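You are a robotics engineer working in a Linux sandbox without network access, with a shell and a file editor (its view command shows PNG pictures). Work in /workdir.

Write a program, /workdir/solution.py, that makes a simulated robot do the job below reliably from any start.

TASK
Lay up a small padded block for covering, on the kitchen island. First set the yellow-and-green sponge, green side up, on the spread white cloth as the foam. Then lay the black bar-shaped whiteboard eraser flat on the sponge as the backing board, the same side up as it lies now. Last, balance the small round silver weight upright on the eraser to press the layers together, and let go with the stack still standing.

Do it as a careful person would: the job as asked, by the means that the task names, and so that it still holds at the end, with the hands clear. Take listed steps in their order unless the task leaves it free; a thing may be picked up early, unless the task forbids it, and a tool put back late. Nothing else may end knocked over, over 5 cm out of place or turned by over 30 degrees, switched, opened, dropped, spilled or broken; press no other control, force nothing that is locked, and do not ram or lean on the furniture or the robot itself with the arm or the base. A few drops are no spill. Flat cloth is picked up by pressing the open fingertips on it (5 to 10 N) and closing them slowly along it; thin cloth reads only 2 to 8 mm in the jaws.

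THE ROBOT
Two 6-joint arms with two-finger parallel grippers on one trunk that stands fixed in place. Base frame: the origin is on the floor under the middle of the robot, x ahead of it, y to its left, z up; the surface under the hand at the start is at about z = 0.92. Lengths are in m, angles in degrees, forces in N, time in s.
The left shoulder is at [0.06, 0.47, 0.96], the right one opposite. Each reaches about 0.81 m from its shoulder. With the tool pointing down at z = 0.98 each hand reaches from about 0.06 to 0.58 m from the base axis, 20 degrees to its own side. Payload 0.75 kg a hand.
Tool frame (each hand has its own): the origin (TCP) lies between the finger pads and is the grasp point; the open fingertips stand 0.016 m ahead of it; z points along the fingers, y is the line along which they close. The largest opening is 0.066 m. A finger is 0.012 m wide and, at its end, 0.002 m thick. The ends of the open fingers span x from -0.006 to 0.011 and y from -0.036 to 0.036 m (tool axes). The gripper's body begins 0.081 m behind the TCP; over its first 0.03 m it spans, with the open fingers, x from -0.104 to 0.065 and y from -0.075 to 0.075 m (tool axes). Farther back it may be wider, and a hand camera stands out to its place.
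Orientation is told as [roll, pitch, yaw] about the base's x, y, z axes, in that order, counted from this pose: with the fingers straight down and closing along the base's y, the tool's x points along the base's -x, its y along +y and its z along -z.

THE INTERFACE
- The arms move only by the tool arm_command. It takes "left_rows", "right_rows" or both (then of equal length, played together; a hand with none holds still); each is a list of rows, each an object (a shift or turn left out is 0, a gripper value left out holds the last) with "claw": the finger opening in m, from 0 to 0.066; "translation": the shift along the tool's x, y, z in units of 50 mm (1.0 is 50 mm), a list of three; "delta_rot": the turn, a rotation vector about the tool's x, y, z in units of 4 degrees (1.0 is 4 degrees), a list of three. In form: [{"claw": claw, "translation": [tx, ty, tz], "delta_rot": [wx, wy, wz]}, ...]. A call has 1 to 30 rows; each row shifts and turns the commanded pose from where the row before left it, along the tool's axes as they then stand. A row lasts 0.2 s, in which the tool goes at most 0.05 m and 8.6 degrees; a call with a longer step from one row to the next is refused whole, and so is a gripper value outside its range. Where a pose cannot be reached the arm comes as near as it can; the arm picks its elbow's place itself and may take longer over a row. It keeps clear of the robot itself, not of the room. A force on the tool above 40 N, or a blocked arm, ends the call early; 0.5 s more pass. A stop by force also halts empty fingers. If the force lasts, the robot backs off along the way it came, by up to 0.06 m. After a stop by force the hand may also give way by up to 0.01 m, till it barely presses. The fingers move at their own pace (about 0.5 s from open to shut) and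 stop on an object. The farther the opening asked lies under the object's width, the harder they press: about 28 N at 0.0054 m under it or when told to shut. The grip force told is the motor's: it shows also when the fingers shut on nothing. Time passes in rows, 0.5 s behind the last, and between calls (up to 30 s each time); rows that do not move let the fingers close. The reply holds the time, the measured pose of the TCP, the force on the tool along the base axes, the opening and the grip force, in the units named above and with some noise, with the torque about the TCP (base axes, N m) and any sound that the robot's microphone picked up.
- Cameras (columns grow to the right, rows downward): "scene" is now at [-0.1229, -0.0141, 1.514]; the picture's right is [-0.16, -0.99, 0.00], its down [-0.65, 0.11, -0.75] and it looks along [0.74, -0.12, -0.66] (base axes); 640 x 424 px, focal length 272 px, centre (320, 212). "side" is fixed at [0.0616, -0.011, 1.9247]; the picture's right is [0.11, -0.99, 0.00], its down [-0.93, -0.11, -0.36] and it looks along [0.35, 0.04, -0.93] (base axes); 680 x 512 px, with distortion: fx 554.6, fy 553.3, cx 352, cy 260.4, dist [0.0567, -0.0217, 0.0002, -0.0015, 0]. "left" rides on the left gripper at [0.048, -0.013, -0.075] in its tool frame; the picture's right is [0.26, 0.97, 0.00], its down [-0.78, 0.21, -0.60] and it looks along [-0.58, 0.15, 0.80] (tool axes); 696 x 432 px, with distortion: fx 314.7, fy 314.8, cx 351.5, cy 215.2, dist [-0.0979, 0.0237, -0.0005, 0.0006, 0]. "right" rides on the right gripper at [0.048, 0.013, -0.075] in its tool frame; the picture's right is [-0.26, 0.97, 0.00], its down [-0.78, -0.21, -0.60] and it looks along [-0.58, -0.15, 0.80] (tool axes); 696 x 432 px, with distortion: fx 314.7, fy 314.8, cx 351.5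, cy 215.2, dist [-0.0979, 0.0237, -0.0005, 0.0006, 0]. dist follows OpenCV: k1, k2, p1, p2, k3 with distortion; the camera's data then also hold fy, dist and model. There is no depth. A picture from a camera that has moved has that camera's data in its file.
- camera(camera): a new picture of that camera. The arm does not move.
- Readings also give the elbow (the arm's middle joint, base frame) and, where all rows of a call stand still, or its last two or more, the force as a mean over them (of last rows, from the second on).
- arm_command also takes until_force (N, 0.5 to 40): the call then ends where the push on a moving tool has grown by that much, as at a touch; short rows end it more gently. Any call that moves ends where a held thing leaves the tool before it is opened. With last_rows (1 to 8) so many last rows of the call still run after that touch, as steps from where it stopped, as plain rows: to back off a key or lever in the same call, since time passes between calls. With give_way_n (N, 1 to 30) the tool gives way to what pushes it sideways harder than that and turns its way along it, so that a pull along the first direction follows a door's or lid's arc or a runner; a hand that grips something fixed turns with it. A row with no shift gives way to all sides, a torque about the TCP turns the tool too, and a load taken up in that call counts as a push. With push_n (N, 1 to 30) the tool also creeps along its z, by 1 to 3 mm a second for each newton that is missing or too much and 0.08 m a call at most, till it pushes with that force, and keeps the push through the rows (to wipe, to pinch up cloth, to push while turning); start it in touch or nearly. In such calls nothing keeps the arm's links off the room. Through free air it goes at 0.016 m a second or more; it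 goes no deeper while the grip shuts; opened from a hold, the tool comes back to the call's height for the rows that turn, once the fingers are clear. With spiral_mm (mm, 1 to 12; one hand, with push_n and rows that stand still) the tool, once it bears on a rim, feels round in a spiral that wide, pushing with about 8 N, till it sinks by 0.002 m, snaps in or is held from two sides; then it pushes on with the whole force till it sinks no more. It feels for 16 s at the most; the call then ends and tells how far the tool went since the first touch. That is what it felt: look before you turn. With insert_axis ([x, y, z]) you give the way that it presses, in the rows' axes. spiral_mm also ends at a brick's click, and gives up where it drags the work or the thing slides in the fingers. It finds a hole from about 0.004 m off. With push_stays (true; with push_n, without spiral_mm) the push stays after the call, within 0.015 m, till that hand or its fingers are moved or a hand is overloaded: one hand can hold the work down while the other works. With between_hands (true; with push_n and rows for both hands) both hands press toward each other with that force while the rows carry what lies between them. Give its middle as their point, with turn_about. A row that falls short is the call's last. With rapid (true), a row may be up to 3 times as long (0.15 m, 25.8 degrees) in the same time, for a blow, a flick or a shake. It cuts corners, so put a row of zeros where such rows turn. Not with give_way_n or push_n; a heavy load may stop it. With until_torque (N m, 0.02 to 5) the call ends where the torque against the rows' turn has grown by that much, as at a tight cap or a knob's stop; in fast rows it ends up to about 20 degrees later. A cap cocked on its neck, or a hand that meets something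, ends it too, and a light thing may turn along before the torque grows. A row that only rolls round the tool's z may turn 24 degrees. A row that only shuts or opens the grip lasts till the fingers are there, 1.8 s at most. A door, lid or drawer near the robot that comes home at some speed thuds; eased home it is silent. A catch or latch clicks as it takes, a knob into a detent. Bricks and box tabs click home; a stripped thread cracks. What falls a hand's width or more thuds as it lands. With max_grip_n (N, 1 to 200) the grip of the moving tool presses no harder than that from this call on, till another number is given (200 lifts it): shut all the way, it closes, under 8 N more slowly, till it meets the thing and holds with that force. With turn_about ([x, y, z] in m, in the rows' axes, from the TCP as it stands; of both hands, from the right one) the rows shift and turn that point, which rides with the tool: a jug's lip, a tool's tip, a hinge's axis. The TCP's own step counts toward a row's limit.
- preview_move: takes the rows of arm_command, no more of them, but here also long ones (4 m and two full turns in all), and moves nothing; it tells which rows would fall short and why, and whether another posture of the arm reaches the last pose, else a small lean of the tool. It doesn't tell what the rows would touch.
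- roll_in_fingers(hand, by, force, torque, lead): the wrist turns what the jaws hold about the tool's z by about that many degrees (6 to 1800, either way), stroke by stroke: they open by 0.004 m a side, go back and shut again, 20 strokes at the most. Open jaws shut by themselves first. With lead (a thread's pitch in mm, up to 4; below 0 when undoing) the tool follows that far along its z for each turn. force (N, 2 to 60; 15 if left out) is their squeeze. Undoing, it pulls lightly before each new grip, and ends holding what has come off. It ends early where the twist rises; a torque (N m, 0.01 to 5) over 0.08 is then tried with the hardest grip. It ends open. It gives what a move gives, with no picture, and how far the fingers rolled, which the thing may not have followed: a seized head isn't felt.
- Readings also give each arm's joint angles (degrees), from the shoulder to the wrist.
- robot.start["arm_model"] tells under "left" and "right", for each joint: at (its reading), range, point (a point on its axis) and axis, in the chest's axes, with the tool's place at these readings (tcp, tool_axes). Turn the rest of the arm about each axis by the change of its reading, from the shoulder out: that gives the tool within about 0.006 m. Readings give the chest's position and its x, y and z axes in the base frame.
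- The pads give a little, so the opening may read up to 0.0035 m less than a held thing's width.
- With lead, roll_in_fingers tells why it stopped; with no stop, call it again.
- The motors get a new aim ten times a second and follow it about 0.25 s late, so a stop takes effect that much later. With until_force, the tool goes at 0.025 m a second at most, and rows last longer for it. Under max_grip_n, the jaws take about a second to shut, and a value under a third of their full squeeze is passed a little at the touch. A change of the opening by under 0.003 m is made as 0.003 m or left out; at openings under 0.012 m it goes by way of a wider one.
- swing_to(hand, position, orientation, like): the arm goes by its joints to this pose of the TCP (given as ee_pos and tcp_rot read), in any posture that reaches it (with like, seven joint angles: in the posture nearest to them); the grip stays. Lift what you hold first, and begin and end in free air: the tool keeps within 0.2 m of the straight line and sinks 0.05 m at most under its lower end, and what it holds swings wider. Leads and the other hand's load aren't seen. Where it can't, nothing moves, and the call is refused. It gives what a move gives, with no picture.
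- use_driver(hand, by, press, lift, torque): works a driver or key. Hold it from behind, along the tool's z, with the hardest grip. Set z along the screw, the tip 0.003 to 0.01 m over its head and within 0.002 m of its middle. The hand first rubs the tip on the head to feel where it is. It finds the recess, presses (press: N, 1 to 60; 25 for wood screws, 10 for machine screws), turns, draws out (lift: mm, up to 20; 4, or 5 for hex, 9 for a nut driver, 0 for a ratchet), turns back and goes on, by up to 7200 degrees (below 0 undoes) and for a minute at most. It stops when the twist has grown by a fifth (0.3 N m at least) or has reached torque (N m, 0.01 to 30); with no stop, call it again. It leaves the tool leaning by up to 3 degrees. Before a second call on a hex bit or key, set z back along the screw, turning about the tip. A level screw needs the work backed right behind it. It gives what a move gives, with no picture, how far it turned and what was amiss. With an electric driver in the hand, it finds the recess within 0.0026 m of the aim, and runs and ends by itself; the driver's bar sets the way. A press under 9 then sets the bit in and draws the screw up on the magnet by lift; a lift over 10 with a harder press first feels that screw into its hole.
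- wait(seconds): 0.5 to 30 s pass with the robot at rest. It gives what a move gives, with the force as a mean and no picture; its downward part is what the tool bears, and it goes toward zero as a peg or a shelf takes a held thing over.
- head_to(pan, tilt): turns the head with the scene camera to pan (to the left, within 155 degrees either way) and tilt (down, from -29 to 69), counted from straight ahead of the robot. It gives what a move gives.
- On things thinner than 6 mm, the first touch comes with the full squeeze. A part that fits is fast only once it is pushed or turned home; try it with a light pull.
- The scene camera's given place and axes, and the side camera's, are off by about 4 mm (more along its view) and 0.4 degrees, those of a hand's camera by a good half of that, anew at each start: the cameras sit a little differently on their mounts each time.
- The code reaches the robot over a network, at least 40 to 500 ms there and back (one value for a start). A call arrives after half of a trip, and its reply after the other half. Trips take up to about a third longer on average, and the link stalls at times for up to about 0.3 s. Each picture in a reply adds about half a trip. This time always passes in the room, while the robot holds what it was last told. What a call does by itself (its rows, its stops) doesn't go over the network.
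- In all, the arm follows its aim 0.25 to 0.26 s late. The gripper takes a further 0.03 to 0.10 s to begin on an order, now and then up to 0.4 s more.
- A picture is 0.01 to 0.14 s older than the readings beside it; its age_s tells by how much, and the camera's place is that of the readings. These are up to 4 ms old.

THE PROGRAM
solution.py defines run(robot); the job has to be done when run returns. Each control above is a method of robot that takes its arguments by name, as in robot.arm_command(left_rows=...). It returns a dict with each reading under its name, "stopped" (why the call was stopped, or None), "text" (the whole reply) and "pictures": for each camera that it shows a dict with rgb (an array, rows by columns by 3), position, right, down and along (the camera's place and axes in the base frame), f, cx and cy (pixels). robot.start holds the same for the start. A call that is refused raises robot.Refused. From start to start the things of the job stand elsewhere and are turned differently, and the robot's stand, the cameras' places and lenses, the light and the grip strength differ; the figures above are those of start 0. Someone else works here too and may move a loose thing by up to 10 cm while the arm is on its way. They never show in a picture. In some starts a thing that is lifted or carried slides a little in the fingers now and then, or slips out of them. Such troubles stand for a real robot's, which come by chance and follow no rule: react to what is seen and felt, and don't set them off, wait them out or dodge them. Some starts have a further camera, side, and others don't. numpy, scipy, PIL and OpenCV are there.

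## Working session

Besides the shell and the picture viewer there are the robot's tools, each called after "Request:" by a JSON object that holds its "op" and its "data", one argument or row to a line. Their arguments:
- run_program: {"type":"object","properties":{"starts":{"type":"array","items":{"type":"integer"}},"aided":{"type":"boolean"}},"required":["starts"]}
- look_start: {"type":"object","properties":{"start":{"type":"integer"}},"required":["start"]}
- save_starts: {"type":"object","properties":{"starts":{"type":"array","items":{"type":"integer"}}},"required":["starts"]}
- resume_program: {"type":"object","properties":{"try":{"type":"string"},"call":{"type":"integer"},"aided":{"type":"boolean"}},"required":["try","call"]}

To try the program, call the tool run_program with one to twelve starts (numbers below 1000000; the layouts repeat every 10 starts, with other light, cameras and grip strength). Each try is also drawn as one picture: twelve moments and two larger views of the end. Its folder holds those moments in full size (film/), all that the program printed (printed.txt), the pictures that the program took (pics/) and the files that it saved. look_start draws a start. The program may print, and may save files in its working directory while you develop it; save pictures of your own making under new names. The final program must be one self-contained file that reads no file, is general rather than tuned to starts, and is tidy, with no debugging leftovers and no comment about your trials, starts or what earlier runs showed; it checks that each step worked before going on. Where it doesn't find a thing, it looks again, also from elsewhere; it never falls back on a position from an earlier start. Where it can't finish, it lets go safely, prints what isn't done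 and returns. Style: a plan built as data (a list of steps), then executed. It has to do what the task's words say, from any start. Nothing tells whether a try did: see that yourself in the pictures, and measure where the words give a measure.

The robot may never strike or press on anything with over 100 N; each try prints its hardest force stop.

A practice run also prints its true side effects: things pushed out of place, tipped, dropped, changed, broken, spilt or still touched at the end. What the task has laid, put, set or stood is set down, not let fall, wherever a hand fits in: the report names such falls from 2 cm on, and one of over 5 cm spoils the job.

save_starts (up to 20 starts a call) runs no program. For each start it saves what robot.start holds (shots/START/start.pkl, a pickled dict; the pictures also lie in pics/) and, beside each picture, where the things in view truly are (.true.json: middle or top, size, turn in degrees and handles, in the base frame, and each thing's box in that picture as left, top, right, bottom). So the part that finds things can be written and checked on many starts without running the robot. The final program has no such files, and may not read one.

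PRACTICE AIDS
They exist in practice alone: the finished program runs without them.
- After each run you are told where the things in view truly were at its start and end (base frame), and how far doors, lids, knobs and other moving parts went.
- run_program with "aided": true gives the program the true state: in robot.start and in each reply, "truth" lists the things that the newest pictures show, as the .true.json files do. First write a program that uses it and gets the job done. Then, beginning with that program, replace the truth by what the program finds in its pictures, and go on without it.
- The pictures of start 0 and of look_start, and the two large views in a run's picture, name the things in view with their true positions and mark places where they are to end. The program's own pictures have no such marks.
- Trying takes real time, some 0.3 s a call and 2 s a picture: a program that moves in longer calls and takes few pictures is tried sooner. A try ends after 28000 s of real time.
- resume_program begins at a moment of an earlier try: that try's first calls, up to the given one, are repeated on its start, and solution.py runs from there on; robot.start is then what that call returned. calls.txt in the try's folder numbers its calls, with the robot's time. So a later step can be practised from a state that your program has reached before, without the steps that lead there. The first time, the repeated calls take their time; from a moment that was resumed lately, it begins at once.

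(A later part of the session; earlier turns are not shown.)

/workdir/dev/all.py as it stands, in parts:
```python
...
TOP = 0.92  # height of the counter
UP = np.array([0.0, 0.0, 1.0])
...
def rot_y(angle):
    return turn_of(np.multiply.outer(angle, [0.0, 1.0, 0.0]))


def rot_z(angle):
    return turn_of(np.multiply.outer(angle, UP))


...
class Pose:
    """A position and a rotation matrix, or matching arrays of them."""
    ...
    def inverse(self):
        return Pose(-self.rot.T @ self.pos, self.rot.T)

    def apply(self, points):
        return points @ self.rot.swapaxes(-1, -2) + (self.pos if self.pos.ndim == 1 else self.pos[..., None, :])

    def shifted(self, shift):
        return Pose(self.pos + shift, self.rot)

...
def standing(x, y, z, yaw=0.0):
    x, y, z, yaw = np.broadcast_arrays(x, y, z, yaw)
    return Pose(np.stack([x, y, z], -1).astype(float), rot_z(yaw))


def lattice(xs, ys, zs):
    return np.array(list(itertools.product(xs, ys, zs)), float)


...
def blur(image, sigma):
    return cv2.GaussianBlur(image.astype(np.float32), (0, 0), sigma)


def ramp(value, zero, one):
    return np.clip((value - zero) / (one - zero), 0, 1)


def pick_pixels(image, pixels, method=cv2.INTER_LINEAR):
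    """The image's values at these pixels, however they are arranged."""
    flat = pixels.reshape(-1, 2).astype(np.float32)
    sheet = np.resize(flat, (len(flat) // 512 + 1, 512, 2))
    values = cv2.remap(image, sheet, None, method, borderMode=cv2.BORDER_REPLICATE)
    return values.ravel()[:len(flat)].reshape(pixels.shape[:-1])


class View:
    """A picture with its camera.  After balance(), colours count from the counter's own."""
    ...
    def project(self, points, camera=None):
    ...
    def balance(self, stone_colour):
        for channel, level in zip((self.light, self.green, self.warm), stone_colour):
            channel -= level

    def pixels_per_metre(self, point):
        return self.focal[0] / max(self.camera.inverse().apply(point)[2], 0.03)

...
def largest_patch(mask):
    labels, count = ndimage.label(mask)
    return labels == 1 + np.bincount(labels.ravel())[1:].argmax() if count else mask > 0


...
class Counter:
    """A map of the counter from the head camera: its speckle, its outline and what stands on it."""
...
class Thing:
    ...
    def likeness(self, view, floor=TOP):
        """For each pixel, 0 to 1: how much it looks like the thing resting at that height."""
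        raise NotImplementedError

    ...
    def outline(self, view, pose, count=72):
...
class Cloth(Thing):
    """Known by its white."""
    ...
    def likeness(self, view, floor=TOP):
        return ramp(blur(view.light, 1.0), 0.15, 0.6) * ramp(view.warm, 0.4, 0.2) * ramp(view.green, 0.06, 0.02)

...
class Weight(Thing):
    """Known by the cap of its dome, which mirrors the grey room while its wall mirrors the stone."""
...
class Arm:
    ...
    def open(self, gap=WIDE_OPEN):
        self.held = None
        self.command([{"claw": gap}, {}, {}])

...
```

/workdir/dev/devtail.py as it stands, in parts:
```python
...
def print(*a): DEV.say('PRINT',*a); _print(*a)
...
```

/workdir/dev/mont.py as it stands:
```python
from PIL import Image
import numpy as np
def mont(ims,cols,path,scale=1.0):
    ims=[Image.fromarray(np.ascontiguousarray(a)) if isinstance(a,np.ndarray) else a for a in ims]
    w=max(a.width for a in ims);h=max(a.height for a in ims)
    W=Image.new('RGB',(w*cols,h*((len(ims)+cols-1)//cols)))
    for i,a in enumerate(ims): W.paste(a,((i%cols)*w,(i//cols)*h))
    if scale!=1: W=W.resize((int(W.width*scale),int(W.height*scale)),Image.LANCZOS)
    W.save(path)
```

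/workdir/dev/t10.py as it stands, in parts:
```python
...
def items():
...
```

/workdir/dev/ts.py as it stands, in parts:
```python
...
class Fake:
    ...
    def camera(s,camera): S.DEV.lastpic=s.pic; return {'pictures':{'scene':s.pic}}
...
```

View /workdir/pics/m0.png

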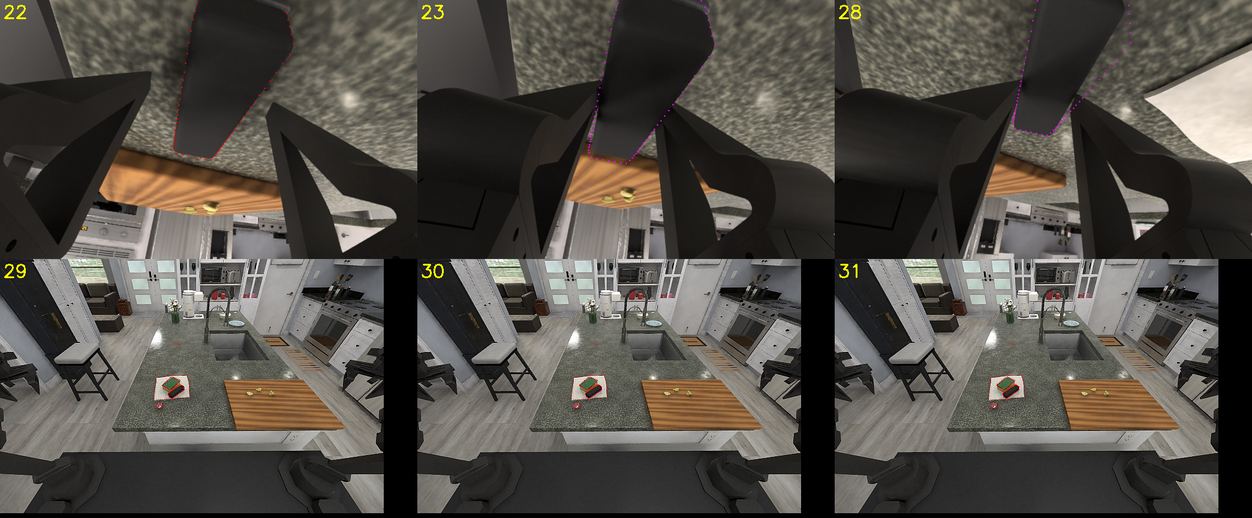

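```bash
cd /workdir; for r in 042_start112 042_start113 043_start114; do grep -B2 slipped runs/$r/dev.txt | cut -c1-70; done; for r in runs/037_* runs/038_*; do echo "$r: $(cat $r/printed.txt | tr '\n' ' ' | cut -c1-420)"; done; cat dev/exp_lift.py | head -50
```

```text
#34 left reg (57, 59) err [-9.6 10.8 -4.7] [-1.5  2.2  0. ] bend 38 ga
STOPPED stopped in row 5 (left hand): the held thing left the tool; th
PRINT Looking again: the weight has slipped out of the fingers
gap 0.0384 29.8 offset [ 0.6 -0.3  0.7] after [ 0.8 -0.6  0.4]
STOPPED stopped in row 8 (right hand): the held thing left the tool; t
PRINT Looking again: the weight has slipped out of the fingers
gap 0.0388 25.5 offset [ 3.1 -0.5  0.7] after [ 3.2 -0.7 -0. ]
STOPPED stopped in row 8 (left hand): the held thing left the tool; th
PRINT Looking again: the weight has slipped out of the fingers
runs/037_start30: 2 36 
runs/037_start35: 28 36 
runs/037_start37: Traceback (most recent call last):   File "solution.py", line 1384, in run     try: _run(Spy(robot))          ~~~~^^^^^^^^^^^^   File "solution.py", line 1400, in _run     yaw=bearing(w.pose.pos-SHOULDER[arm.side])                 ^^^^^^^^^^ AttributeError: 'NoneType' object has no attribute 'pos'  
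runs/037_start5: , in steer     arm.move(thing.pose @ offset, step)     ~~~~~~~~^^^^^^^^^^^^^^^^^^^^^^^^^^^   File "solution.py", line 804, in move     self.follow(self.way_to(goal, step)[1:], step)     ~~~~~~~~~~~^^^^^^^^^^^^^^^^^^^^^^^^^^^^^^^^^^^   File "solution.py", line 788, in follow     turn = vector_of(move.rot)   File "solution.py", line 45, in vector_of     return Rotation.from_matrix(turn).as_rotvec()            ~~~~~~~~~
runs/038_start15: 24 24 
runs/038_start21: 24 24 
runs/038_start29: 21 24 
runs/038_start38: 0 24 
import numpy as np
from scipy.spatial.transform import Rotation
VAR=%s
def run(robot):
    def show(tag,r):
        c=robot.camera(camera='left'); t={x['name']:x for x in c['truth']}.get('napkin weight',{})
        print(tag,r['left_finger_gap'],r['left_gripper_force'],r['left_ee_pos'],r['left_wrist_force'],t.get('centre'),t.get('tilt'),r['stopped'] and 'STOP')
        return r
    r=robot.arm_command(left_rows=[{}]); R=Rotation.from_euler('xyz',r['left_tcp_rot'],degrees=True).as_matrix()@np.diag([-1,1,-1.])
    show('start',r)
    fwd=R[:,2]*[1,1,0]; fwd/=np.linalg.norm(fwd)
    def go(v,n=3): return robot.arm_command(left_rows=[{'translation':(R.T@v/0.05/n).tolist()}]*n+[{}])
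    f,d,N=VAR
    if f or d: show('moved',go(fwd*f+[0,0,-d]))
    if N: show(N,robot.arm_command(left_rows=[{'claw':0.0},{},{}],max_grip_n=N))
    show('up',go(np.array([0,0,0.018])))
    for i in range(5):
        if show('up',go(np.array([0,0,0.007]),2))['stopped']: break
```

```bash
cd /workdir; cat dev/exp_grip.py; for r in 037_start35 038_start29 037_start30; do echo == $r; grep -E 'STOP|^RES|^TRY|^EXP' runs/$r/dev.txt | cut -c1-110 | head -40; done; tail -5 runs/038_start29/dev.txt | cut -c1-300
```

```text
import numpy as np, pickle
from scipy.spatial.transform import Rotation
VAR=%s
def run(robot):
    def show(tag,r):
        c=robot.camera(camera='left'); t={x['name']:x for x in c['truth']}
        print(tag,r['left_finger_gap'],r['left_gripper_force'],r['left_ee_pos'],t.get('napkin weight',{}).get('centre'),r['stopped'] and 'STOP')
    r=robot.wait(seconds=0.5); R=Rotation.from_euler('xyz',r['left_tcp_rot'],degrees=True).as_matrix()@np.diag([-1,1,-1.])
    fwd=R[:,2]*[1,1,0]; fwd/=np.linalg.norm(fwd)
    def go(v,n=3): return robot.arm_command(left_rows=[{'translation':(R.T@v/0.05/n).tolist()}]*n+[{}])
    f,d,forces=VAR
    show('moved',go(fwd*f+[0,0,-d]))
    for N in forces: show(N,robot.arm_command(left_rows=[{'claw':0.0},{},{}],max_grip_n=N))
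    show('lift',go(np.array([0,0,0.03]),5))
== 037_start35
STOPPED stopped in row 4 (left hand): the held thing left the tool; the commanded pose is now the measured one
STOPPED stopped in row 4 (left hand): the held thing left the tool; the commanded pose is now the measured one
STOPPED stopped in row 7 (left hand): the held thing left the tool; the commanded pose is now the measured one
STOPPED stopped in row 1 (left hand): the held thing left the tool; the commanded pose is now the measured one
STOPPED stopped in row 7 (left hand): the held thing left the tool; the commanded pose is now the measured one
STOPPED stopped in row 4 (left hand): the held thing left the tool; the commanded pose is now the measured one
STOPPED stopped in row 5 (left hand): the held thing left the tool; the commanded pose is now the measured one
STOPPED stopped in row 5 (left hand): the held thing left the tool; the commanded pose is now the measured one
== 038_start29
STOPPED stopped in row 6 (left hand): the held thing left the tool; the commanded pose is now the measured one
STOPPED stopped in row 7 (left hand): the held thing left the tool; the commanded pose is now the measured one
STOPPED stopped in row 6 (left hand): the held thing left the tool; the commanded pose is now the measured one
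== 037_start30
   confirm weight (0.71, 0.83, 1.0) [352.5 177.4 920. ] -38 dt [-4.5 -1.6] 
   miss [-0.3  0.7  0.5] 0.2
gap 0.0389 24.1 offset [ 0.3  1.4 -1.1] after [ 0.3  2.1 -1.2]
#101 left reg (89, 90) err [-1.6 -0.7 -2.7] [ 1.9  1.1 -2.7] bend 106 gap 0.0389
PRINT 21 24
```

```bash
cd /workdir; cat > dev/tipped.py <<'E'
import pickle,glob,sys,numpy as np,cv2
sys.path.insert(0,'/workdir/dev')
from all import *
from mont import mont
data=[]
for r in sorted(glob.glob('runs/0[234]*')):
    try: log=pickle.load(open(r+'/log.pkl','rb'))
    except Exception: continue
    for e in log:
        t=e['truth'].get('napkin weight')
        if t and t['tilt']>60 and not e.get('held') and t['centre'][2]>0.92:
            sp=e['truth'].get('sponge'); 
            off=np.append(e['things']['sponge'][0][:2]-sp['centre'][:2],0) if 'sponge' in e['things'] and sp else np.zeros(3)
            v=View(e['pic']); v.camera=Pose(*e['camera'])
            c=np.array(t['centre'])+off
            if v.camera.inverse().apply(c)[2]<0.03: continue
            uv=v.project(c)
            if 10<uv[0]<v.light.shape[1]-10 and 10<uv[1]<v.light.shape[0]-10:
                data.append(dict(e,run=r[5:],c=c,uv=uv,t=t,ppm=v.pixels_per_metre(c)))
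pickle.dump(data,open('dev/tipped.pkl','wb'))
import collections
print(collections.Counter((d['run'],d['t']['tilt'],d['side']=='head') for d in data))
print(data[0]['t'])
E
python dev/tipped.py
```

```text
Counter({('041_start100', 180, False): 88, ('043_start122', 146, False): 61, ('041_start100', 180, True): 49, ('043_start122', 146, True): 37, ('037_start5', 146, False): 36, ('037_start5', 146, True): 19, ('040_start15', 180, False): 5, ('040_start21', 109, False): 5, ('040_start45', 146, False): 5, ('040_start49', 180, False): 4, ('040_start49', 109, False): 3, ('040_start15', 180, True): 1, ('040_start21', 109, True): 1, ('040_start45', 146, True): 1, ('040_start49', 180, True): 1, ('040_start49', 109, True): 1, ('041_start100', 152, False): 1})
{'name': 'napkin weight', 'centre': [0.422, 0.235, 0.934], 'size': [0.04, 0.04, 0.027], 'yaw': -90.0, 'tilt': 146, 'foot_top_z': [0.907, 0.961]}
```

```bash
cd /workdir; cat > dev/tipped2.py <<'E'
import pickle,numpy as np,cv2,sys
sys.path.insert(0,'/workdir/dev')
from mont import mont
data=pickle.load(open('dev/tipped.pkl','rb'))
rng=np.random.default_rng(1); ims=[]
import collections
g=collections.defaultdict(list)
for d in data:
    if d['side']!='head': g[(d['t']['tilt'],d['run'])].append(d)
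for k in sorted(g):
    ds=g[k]
    for d in [ds[i] for i in sorted(rng.choice(len(ds),min(len(ds),5),replace=False))]:
        r=int(0.04*d['ppm']); a=cv2.copyMakeBorder(d['pic']['rgb'],r,r,r,r,0); u,v=d['uv'].round().astype(int)
        a=cv2.resize(a[v:v+2*r,u:u+2*r],(170,170),interpolation=cv2.INTER_CUBIC)
        eye=d['camera'][0]-d['c']; el=np.degrees(np.arcsin(eye[2]/np.linalg.norm(eye)))
        cv2.putText(a,f"{k[0]} e{el:.0f} d{np.linalg.norm(eye)*100:.0f}",(2,14),0,0.5,(255,255,0),1); ims.append(a)
mont(ims,8,'/workdir/pics/m0.png',1.0); print(len(ims))
E
python dev/tipped2.py
```

```text
38
```

View /workdir/pics/m0.png

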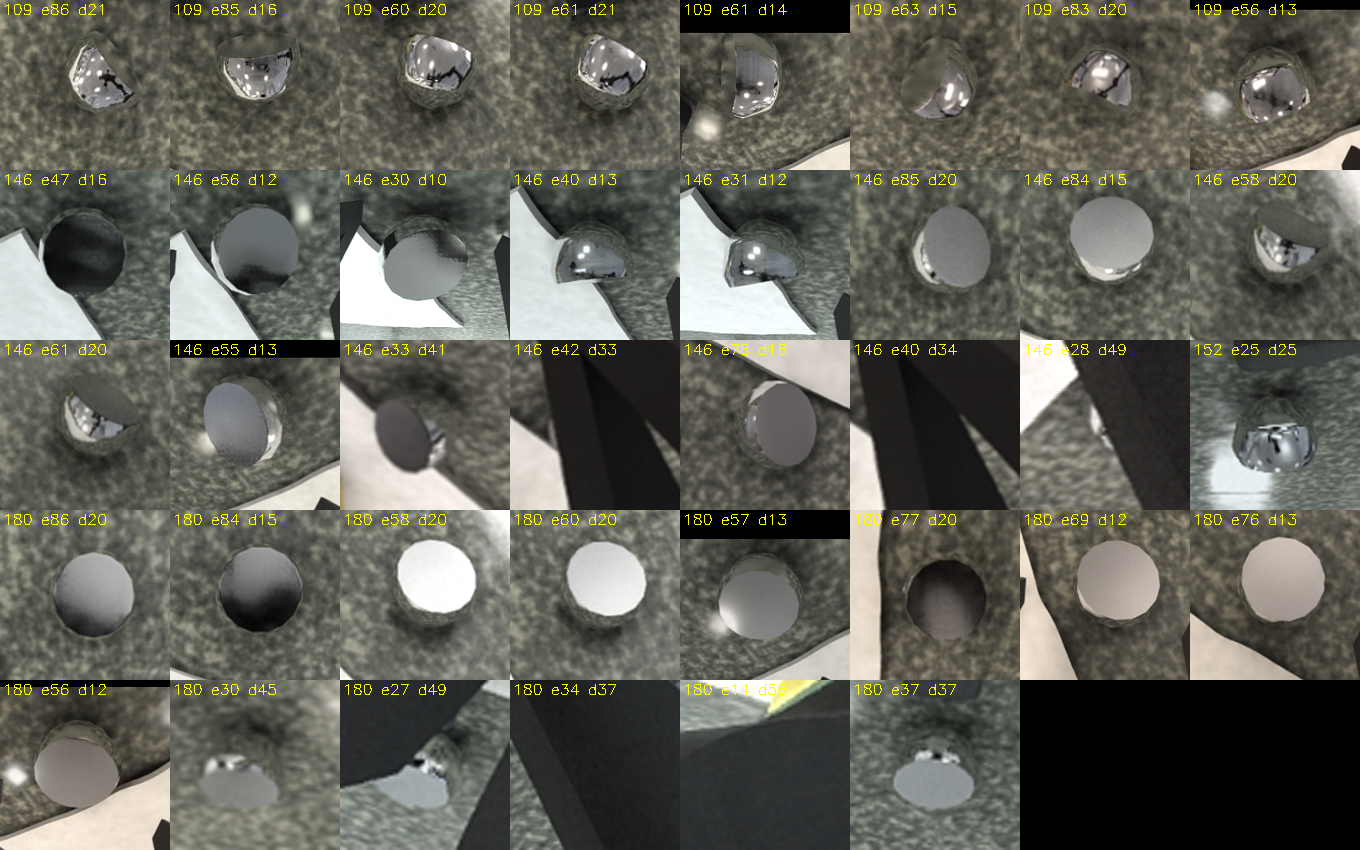

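```bash
cd /workdir; cat > dev/tip3.py <<'E'
import pickle,sys,numpy as np,cv2,collections,time
sys.path.insert(0,'/workdir/dev')
import all as A
from all import *
from mont import mont
class D:
    def __getattr__(s,k): return lambda *a,**k:None
A.DEV=D()
RIM={0:0.0,109:0.0199,146:0.0252,180:0.027}
def surface():
    up=np.radians(np.arange(0,90,2)); 
    dome=np.c_[0.0169*np.cos(up),0.0163+0.0087*np.sin(up),np.cos(up)/0.0169,np.sin(up)/0.0087]
    dome=dome[up>0.11]
    wall=np.array([[0.0198,0.001,1,0.22],[0.0184,0.008,1,0.22]])
    base=np.array([[0.0195,0,0,-1.]])
    r,z,nr,nz=np.vstack([dome,wall,base]).T
    turn=rot_z(np.radians(np.arange(0,360,6)))
    P=np.einsum('aij,nj->ani',turn,np.c_[r,0*r,z]).reshape(-1,3); N=np.einsum('aij,nj->ani',turn,np.c_[nr,0*r,nz]).reshape(-1,3)
    return P,N/np.linalg.norm(N,axis=1,keepdims=True)
P,N=surface()
class W(Weight):
    lean=0
    def body(s,eye):
        if s.lean==0: return Weight.body(s,eye)
        R=rot_y(np.radians(s.lean)); points=P@R.T+RIM[s.lean]*UP; normals=N@R.T
        rays=(points-eye)/np.linalg.norm(points-eye,axis=1,keepdims=True); facing=(rays*normals).sum(1)
        cap=(facing<0)&(rays[:,2]-2*facing*normals[:,2]>-0.035)
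        return points[cap] if cap.sum()>20 else points
def load(d):
    v=View(d['pic']); v.camera=Pose(*d['camera']); v.balance(d['colour']); v.clear=np.unpackbits(d['clear'])[:v.light.size].reshape(v.light.shape).astype(np.float32); return v
HYP=[(0,0),(180,0)]+[(l,y) for l in (109,146) for y in range(0,360,20)]
def match(w,v,floor,near):
    lk=w.likeness(v,floor)
    mask=cv2.morphologyEx(((lk>0.5)&(v.clear>0)).astype(np.uint8),cv2.MORPH_CLOSE,np.ones((5,5),np.uint8))
    mask=ndimage.binary_fill_holes(mask); k=int(0.005*v.pixels_per_metre(near))|1
    mask=cv2.morphologyEx(mask.astype(np.uint8),cv2.MORPH_OPEN,cv2.getStructuringElement(cv2.MORPH_ELLIPSE,(k,k)))
    uv=v.project(near); r=0.035*v.pixels_per_metre(near); yy,xx=np.mgrid[:mask.shape[0],:mask.shape[1]]
    blob=largest_patch((mask>0)&(np.hypot(xx-uv[0],yy-uv[1])<r))
    if blob.sum()<30: return []
    c=np.array([xx[blob].mean(),yy[blob].mean()]); out=[]
    for lean,yaw in HYP:
        w.lean=lean; pose=standing(*near[:2],floor,np.radians(yaw))
        for it in range(3):
            rim=pose.apply(w.outline(v,pose)[0]); px=v.project(rim)
            im=cv2.fillConvexPoly(np.zeros(mask.shape,np.uint8),px.round().astype(np.int32),1)*(v.clear>0)
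            if im.sum()<10: break
            m=cv2.moments(im); mid=rim.mean(0); J=(v.project(mid+0.001*np.eye(3)[:2])-v.project(mid)).T/0.001
            if it<2: pose=pose.shifted(np.append(np.linalg.solve(J,c-[m['m10']/m['m00'],m['m01']/m['m00']]),0))
        out.append((((im>0)&blob).sum()/((im>0)|blob).sum(),lean,yaw,pose,px))
    return sorted(out,key=lambda o:-o[0])
if __name__=='__main__':
    data=pickle.load(open('dev/tipped.pkl','rb')); w=W(); ims=[]; seen=collections.Counter(); rows=collections.defaultdict(list)
    for d in data:
        if d['side']=='head' or d['ppm']<1200: continue
        key=(d['run'],d['t']['tilt']); seen[key]+=1
        if seen[key]>12: continue
        v=load(d); out=match(w,v,TOP,d['c']+0.005*UP)
        if not out: rows[key].append('none'); continue
        s,lean,yaw,pose,px=out[0]; up=[o[0] for o in out if o[1]==0][0]
        cen=pose.apply(rot_y(np.radians(lean))@(0.0135*UP))
        rows[key].append(f"{lean}/{yaw} {s:.2f}({up:.2f}) e{np.linalg.norm((cen-d['c'])[:2])*1000:.0f}")
    for k,r in rows.items(): print(k,' | '.join(r))
E
time python dev/tip3.py
```

```text
('037_start5', 146) 146/280 0.87(0.52) e7 | 109/280 0.86(0.49) e6 | 109/20 0.92(0.53) e2 | 109/0 0.90(0.54) e2 | 146/280 0.91(0.54) e7 | 146/280 0.89(0.53) e7 | 146/280 0.92(0.53) e7 | 109/340 0.90(0.53) e3 | 146/280 0.88(0.53) e8 | 146/280 0.87(0.49) e7 | 109/0 0.90(0.41) e7 | 146/280 0.89(0.52) e6
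('040_start15', 180) 0/0 0.66(0.66) e4 | 146/200 0.83(0.71) e8 | none | none | 146/80 0.75(0.73) e9
('040_start21', 109) 109/40 0.67(0.60) e7 | 109/200 0.59(0.55) e6 | 109/40 0.82(0.78) e6 | 109/40 0.68(0.65) e8 | 109/60 0.75(0.69) e6
('040_start45', 146) 146/20 0.86(0.78) e3 | 109/260 0.60(0.43) e17 | 109/280 0.56(0.24) e10 | 109/160 0.63(0.43) e3 | 146/40 0.86(0.67) e4
('040_start49', 180) 109/120 0.87(0.70) e9 | none | none | 146/160 0.87(0.62) e4
('040_start49', 109) 109/200 0.68(0.55) e5 | 109/180 0.75(0.68) e4 | 0/0 0.86(0.86) e6
('041_start100', 152) 109/200 0.91(0.59) e5
('041_start100', 180) 109/220 0.81(0.69) e14 | 109/320 0.26(0.18) e69 | 109/340 0.73(0.66) e63 | 109/220 0.84(0.69) e13 | 180/0 0.82(0.75) e7 | 109/220 0.81(0.68) e15 | 0/0 0.80(0.80) e13 | 180/0 0.82(0.70) e8 | 180/0 0.86(0.76) e8
('043_start122', 146) 0/0 0.67(0.67) e17 | 146/40 0.90(0.66) e3 | 180/0 0.76(0.72) e8 | 109/60 0.86(0.75) e6 | 0/0 0.67(0.67) e6 | 146/40 0.90(0.66) e3 | 180/0 0.83(0.76) e7 | 109/60 0.84(0.74) e5 | 109/200 0.68(0.59) e8 | 146/40 0.90(0.66) e3 | 180/0 0.79(0.78) e6 | 146/20 0.93(0.71) e0
real	0m6.271s
user	0m6.160s
sys	0m0.248s
```

```bash
cd /workdir; cat > dev/tip4.py <<'E'
from tip3 import *
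HYP=[(0,0),(180,0)]+[(l,y) for l in (109,146) for y in range(0,360,15)]
def evidence(v,floor):
    light=blur(v.light,0.7)
    glint=np.ones((1+2*int(v.focal[0]*0.002/max(v.camera.pos[2]-floor,0.08)),)*2,np.uint8)
    dim=ramp(cv2.morphologyEx(light,cv2.MORPH_OPEN,glint),0.6,0.35)
    grey=ramp(v.green,-0.005,-0.042)
    return (grey*(0.9+1.1*dim)-1)*v.clear
def match(w,views,near,floor):
    step=0.001; g=np.arange(-55,56)*step; plane=np.stack(np.meshgrid(g+near[0],g+near[1],floor+0.02,indexing='ij'),-1)[:,:,0]
    ev=[np.float32(pick_pixels(evidence(v,floor),v.project(plane))) for v in views]; out=[]
    for lean,yaw in HYP:
        w.lean=lean; pose=standing(*near[:2],floor,np.radians(yaw)); tot=0; area=0
        for v,e in zip(views,ev):
            rays=pose.apply(w.outline(v,pose)[0])-v.camera.pos
            hit=v.camera.pos+rays*(floor+0.02-v.camera.pos[2])/rays[:,2:]
            k=cv2.fillConvexPoly(np.zeros((71,71),np.float32),np.int32(np.round((hit-near)[:,1::-1]/step+35)),1)
            tot=tot+cv2.matchTemplate(e,k,cv2.TM_CCORR); area+=k.sum()
        i,j=np.unravel_index(tot.argmax(),tot.shape)
        out.append((tot.max()/len(views),lean,yaw,pose.shifted([(i-20)*step,(j-20)*step,0]),tot.max()/area))
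    return sorted(out,key=lambda o:-o[0]),ev
if __name__=='__main__':
    data=pickle.load(open('dev/tipped.pkl','rb')); w=W(); g=collections.defaultdict(list); rng=np.random.default_rng(0); ims=[]
    for d in data:
        if d['side']!='head' and d['ppm']>1200: g[(d['run'],d['t']['tilt'],tuple(np.round(d['t']['centre'][:2],2)))].append(d)
    for k,ds in g.items():
        if len(ds)<3: continue
        vs=[load(d) for d in ds[:12]]; row=[]
        for trial in range(6):
            idx=rng.choice(len(vs),3,replace=False) if trial else np.arange(len(vs))
            out,ev=match(w,[vs[i] for i in idx],ds[0]['c']+rng.normal(0,0.004,3),TOP)
            s,lean,yaw,pose,fill=out[0]; nxt=[o for o in out if o[1]!=lean][0]
            cen=pose.apply(rot_y(np.radians(lean))@(0.0135*UP))
            row.append(f"{lean}/{yaw} {s:.0f} f{fill:.2f} ({nxt[1]} {nxt[0]:.0f}) e{np.linalg.norm((cen-ds[0]['c'])[:2])*1000:.0f}")
            if not trial:
                w.lean=lean
                for d,v in list(zip(ds,vs))[:5]:
                    a=d['pic']['rgb'].copy(); e=evidence(v,TOP); a[...,1]=np.where(e>0.3,a[...,1]*0.7,a[...,1])
                    for u in v.project(pose.apply(w.outline(v,pose)[0])): cv2.circle(a,tuple(u.round().astype(int)),1,(255,255,0),-1)
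                    r=int(0.04*d['ppm']); a=cv2.copyMakeBorder(a,r,r,r,r,0); u,vv=d['uv'].round().astype(int)
                    ims.append(cv2.resize(a[vv:vv+2*r,u:u+2*r],(140,140)))
        print(k[:2],' | '.join(row))
    mont(ims,10,'/workdir/pics/m0.png',1.0)
E
PYTHONPATH=dev python dev/tip4.py
```

```text
Traceback (most recent call last):
  File "/workdir/dev/tip4.py", line 1, in <module>
    from tip3 import *
  File "/workdir/dev/tip3.py", line 1, in <module>
    import pickle,sys,numpy as np,cv2,collections,time
ModuleNotFoundError: No module named 'cv2'
```

View /workdir/pics/m0.png

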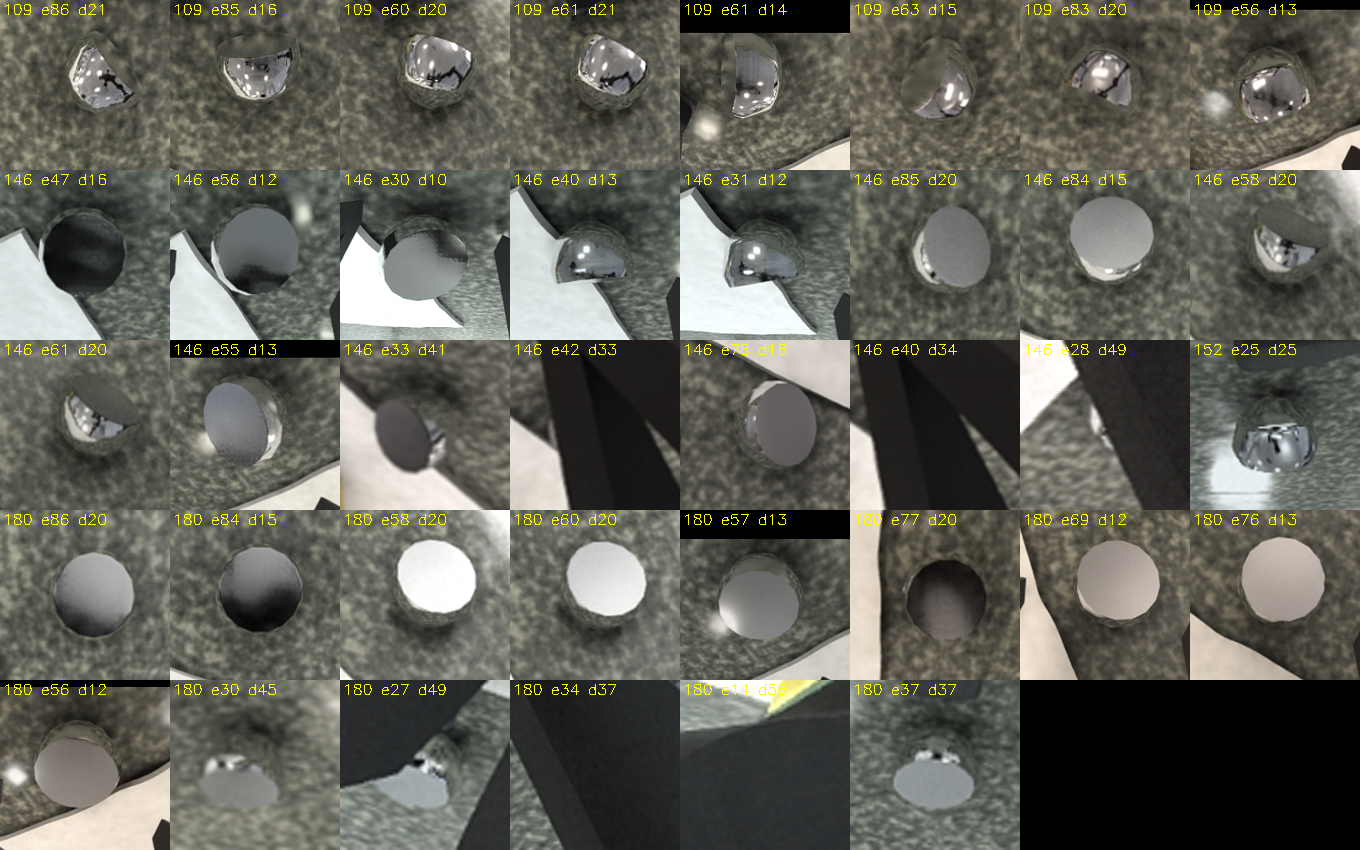

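```bash
cd /workdir; python dev/tip4.py
```

```text
('037_start5', 146) 146/285 812 f0.47 (180 742) e7 | 146/285 771 f0.45 (180 693) e7 | 146/270 774 f0.46 (180 705) e7 | 146/285 725 f0.41 (109 654) e7 | 146/285 1005 f0.62 (109 946) e7 | 146/270 830 f0.57 (109 786) e8
('037_start5', 146) 109/210 283 f0.25 (0 275) e7 | 0/0 260 f0.28 (109 249) e6 | 0/0 332 f0.39 (109 303) e5 | 109/210 407 f0.24 (146 332) e8 | 0/0 378 f0.44 (109 354) e5 | 0/0 340 f0.39 (109 304) e4
('040_start15', 180) 146/90 373 f0.41 (0 351) e7 | 0/0 382 f0.52 (146 335) e3 | 146/90 248 f0.37 (0 184) e7 | 146/90 396 f0.45 (0 390) e6 | 146/0 508 f0.56 (0 437) e2 | 146/15 433 f0.46 (0 413) e2
('040_start21', 109) 109/60 427 f0.95 (0 288) e8 | 109/60 528 f0.95 (0 402) e7 | 109/45 483 f0.97 (0 427) e7 | 109/60 424 f0.96 (0 278) e7 | 109/60 429 f0.95 (0 284) e7 | 109/45 364 f0.95 (0 273) e7
('040_start45', 146) 0/0 369 f0.49 (146 284) e9 | 0/0 463 f0.62 (146 443) e8 | 0/0 189 f0.25 (109 158) e7 | 109/0 244 f0.27 (0 180) e1 | 0/0 157 f0.21 (109 128) e7 | 0/0 188 f0.25 (109 155) e7
('040_start49', 180) 146/30 381 f0.37 (0 338) e2 | 146/45 490 f0.43 (109 467) e3 | 146/45 486 f0.41 (109 435) e2 | 146/45 477 f0.39 (109 457) e2 | 109/90 274 f0.40 (146 270) e6 | 109/30 273 f0.34 (0 243) e4
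('040_start49', 109) 109/180 382 f0.90 (0 173) e4 | 109/180 393 f0.88 (0 175) e4 | 109/180 392 f0.89 (0 171) e4 | 109/180 369 f0.90 (0 178) e3 | 109/180 363 f0.90 (0 178) e4 | 109/180 372 f0.89 (0 172) e3
('041_start100', 180) 180/0 715 f0.49 (0 686) e7 | 0/0 540 f0.54 (180 506) e12 | 0/0 548 f0.55 (180 514) e11 | 180/0 797 f0.56 (0 774) e8 | 109/225 767 f0.52 (180 763) e13 | 0/0 519 f0.55 (180 508) e10
('043_start122', 146) 146/0 590 f0.43 (180 587) e3 | 180/0 773 f0.58 (146 773) e10 | 0/0 404 f0.49 (146 371) e7 | 0/0 417 f0.51 (146 269) e7 | 0/0 424 f0.51 (109 423) e7 | 146/15 850 f0.56 (109 758) e1
```

View /workdir/pics/m0.png

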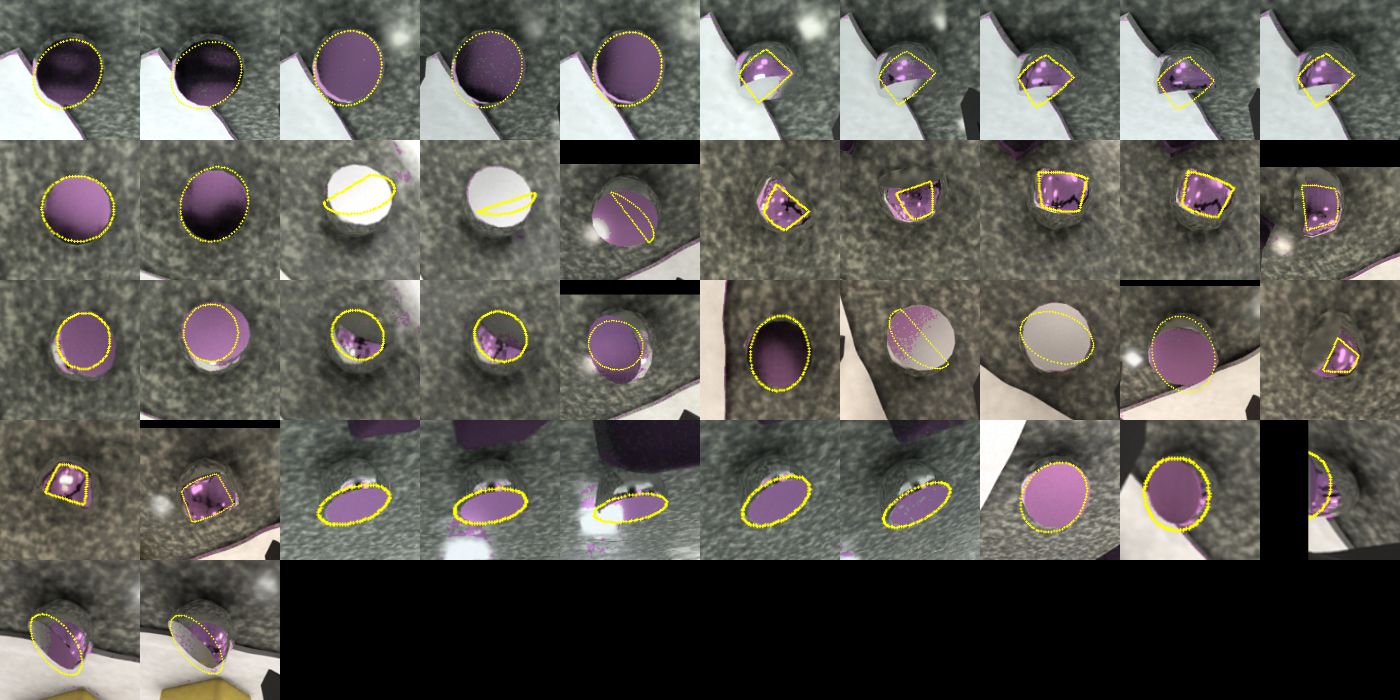

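```bash
cd /workdir; cat > dev/tip5.py <<'E'
import tip3,tip4
from tip4 import *
def evidence(v,floor):
    light=blur(v.light,0.7)
    grey=ramp(v.green,-0.005,-0.035)
    e=2*grey-1
    cl=np.zeros(light.shape,np.uint8)
    if v.cloth is not None:
        c=Cloth(); c.pose=Pose(*v.cloth); pts=c.pose.apply(lattice(np.linspace(-.107,.107,15),np.linspace(-.107,.107,15),[0.003])); pts=pts[v.camera.inverse().apply(pts)[:,2]>0.02]
        if len(pts)>2: cv2.fillConvexPoly(cl,cv2.convexHull(v.project(pts).round().astype(np.int32)),1)
    glint=np.ones((1+2*int(v.focal[0]*0.002/max(v.camera.pos[2]-floor,0.08)),)*2,np.uint8)
    white=ramp(cv2.morphologyEx(light,cv2.MORPH_OPEN,glint),0.22,0.4)
    return (e*(1-white)+white*np.where(cl,-0.5,np.minimum(e,0.4)))*v.clear
tip4.evidence=evidence
def surface(rb,rw=0.0198):
    up=np.radians(np.arange(0,90,3)); 
    dome=np.c_[0.0169*np.cos(up),0.0163+0.0087*np.sin(up),np.cos(up)/0.0169,np.sin(up)/0.0087][up>0.11]
    wall=np.array([[rw,0.002,1,0.22],[0.0184,0.008,1,0.22]])
    r,z,nr,nz=np.vstack([dome,wall,[[rb,0,0,-1.]]]).T
    turn=rot_z(np.radians(np.arange(0,360,10)))
    P=np.einsum('aij,nj->ani',turn,np.c_[r,0*r,z]).reshape(-1,3); N=np.einsum('aij,nj->ani',turn,np.c_[nr,0*r,nz]).reshape(-1,3)
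    return P,N/np.linalg.norm(N,axis=1,keepdims=True)
def cases():
    data=pickle.load(open('dev/tipped.pkl','rb')); g=collections.defaultdict(list); out=[]
    for d in data:
        if d['side']!='head' and d['ppm']>1200: g[(d['run'],d['t']['tilt'],tuple(np.round(d['t']['centre'][:2],2)))].append(d)
    for k,ds in g.items():
        if len(ds)<3: continue
        ds=ds[:6]; vs=[load(d) for d in ds]
        for v,d in zip(vs,ds): v.cloth=d['things'].get('cloth')
        out.append((k,ds,vs))
    return out
if __name__=='__main__':
    C=cases(); w=W(); allh=tip4.HYP
    for rb in (0.016,0.017,0.018,0.019):
        tip3.P,tip3.N=surface(rb); row=[]
        for k,ds,vs in C:
            out,_=match(w,vs,ds[0]['c'],TOP); t=[o for o in out if o[1]==k[1]][0]; o=[o for o in out if o[1]!=k[1]][0]
            row.append(f"{k[1]}/{t[2]} {t[0]:.0f} f{t[4]:.2f} ({o[1]} {o[0]:.0f})")
        print(rb,' | '.join(row))
    tip3.P,tip3.N=surface(0.0175); base=dict(RIM)
    for dz in (-0.004,-0.002,0,0.002):
        row=[]
        for k,ds,vs in C:
            tip3.RIM[k[1]]=base[k[1]]+dz; tip4.HYP=[h for h in allh if h[0]==k[1]]
            out,_=match(w,vs,ds[0]['c'],TOP); row.append(f"{k[1]} {out[0][0]:.0f}")
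        print(dz,' | '.join(row))
E
python dev/tip5.py
```

```text
0.016 146/330 1149 f0.90 (109 1115) | 146/240 214 f0.30 (109 292) | 180/0 628 f0.67 (146 544) | 109/45 246 f0.34 (146 312) | 146/345 375 f0.51 (109 408) | 180/0 663 f0.70 (146 564) | 109/210 296 f0.79 (146 261) | 180/0 856 f0.88 (109 917) | 146/0 653 f0.64 (180 585)
0.017 146/315 1198 f0.85 (109 1115) | 146/240 188 f0.23 (109 292) | 180/0 682 f0.65 (146 562) | 109/45 240 f0.33 (0 280) | 146/345 384 f0.46 (109 410) | 180/0 727 f0.68 (146 600) | 109/210 296 f0.79 (146 230) | 180/0 946 f0.86 (109 917) | 146/0 678 f0.59 (180 624)
0.018 146/300 1187 f0.78 (109 1117) | 146/240 160 f0.17 (109 292) | 180/0 650 f0.55 (146 555) | 109/45 236 f0.32 (0 280) | 146/345 374 f0.41 (109 415) | 180/0 706 f0.59 (146 610) | 109/210 296 f0.79 (0 185) | 180/0 992 f0.81 (109 917) | 146/15 689 f0.60 (180 644)
0.019 146/285 1157 f0.74 (109 1107) | 146/240 121 f0.12 (109 292) | 180/0 547 f0.42 (146 517) | 109/45 229 f0.31 (0 280) | 146/345 336 f0.33 (109 412) | 180/0 605 f0.45 (146 590) | 109/210 296 f0.79 (0 185) | 180/0 970 f0.71 (109 917) | 146/15 687 f0.54 (180 651)
-0.004 146 1176 | 146 210 | 180 635 | 109 229 | 146 424 | 180 666 | 109 246 | 180 930 | 146 691
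-0.002 146 1199 | 146 193 | 180 668 | 109 238 | 146 409 | 180 713 | 109 271 | 180 960 | 146 701
0 146 1200 | 146 179 | 180 677 | 109 238 | 146 384 | 180 727 | 109 296 | 180 976 | 146 683
0.002 146 1180 | 146 158 | 180 650 | 109 231 | 146 351 | 180 701 | 109 314 | 180 964 | 146 654
```

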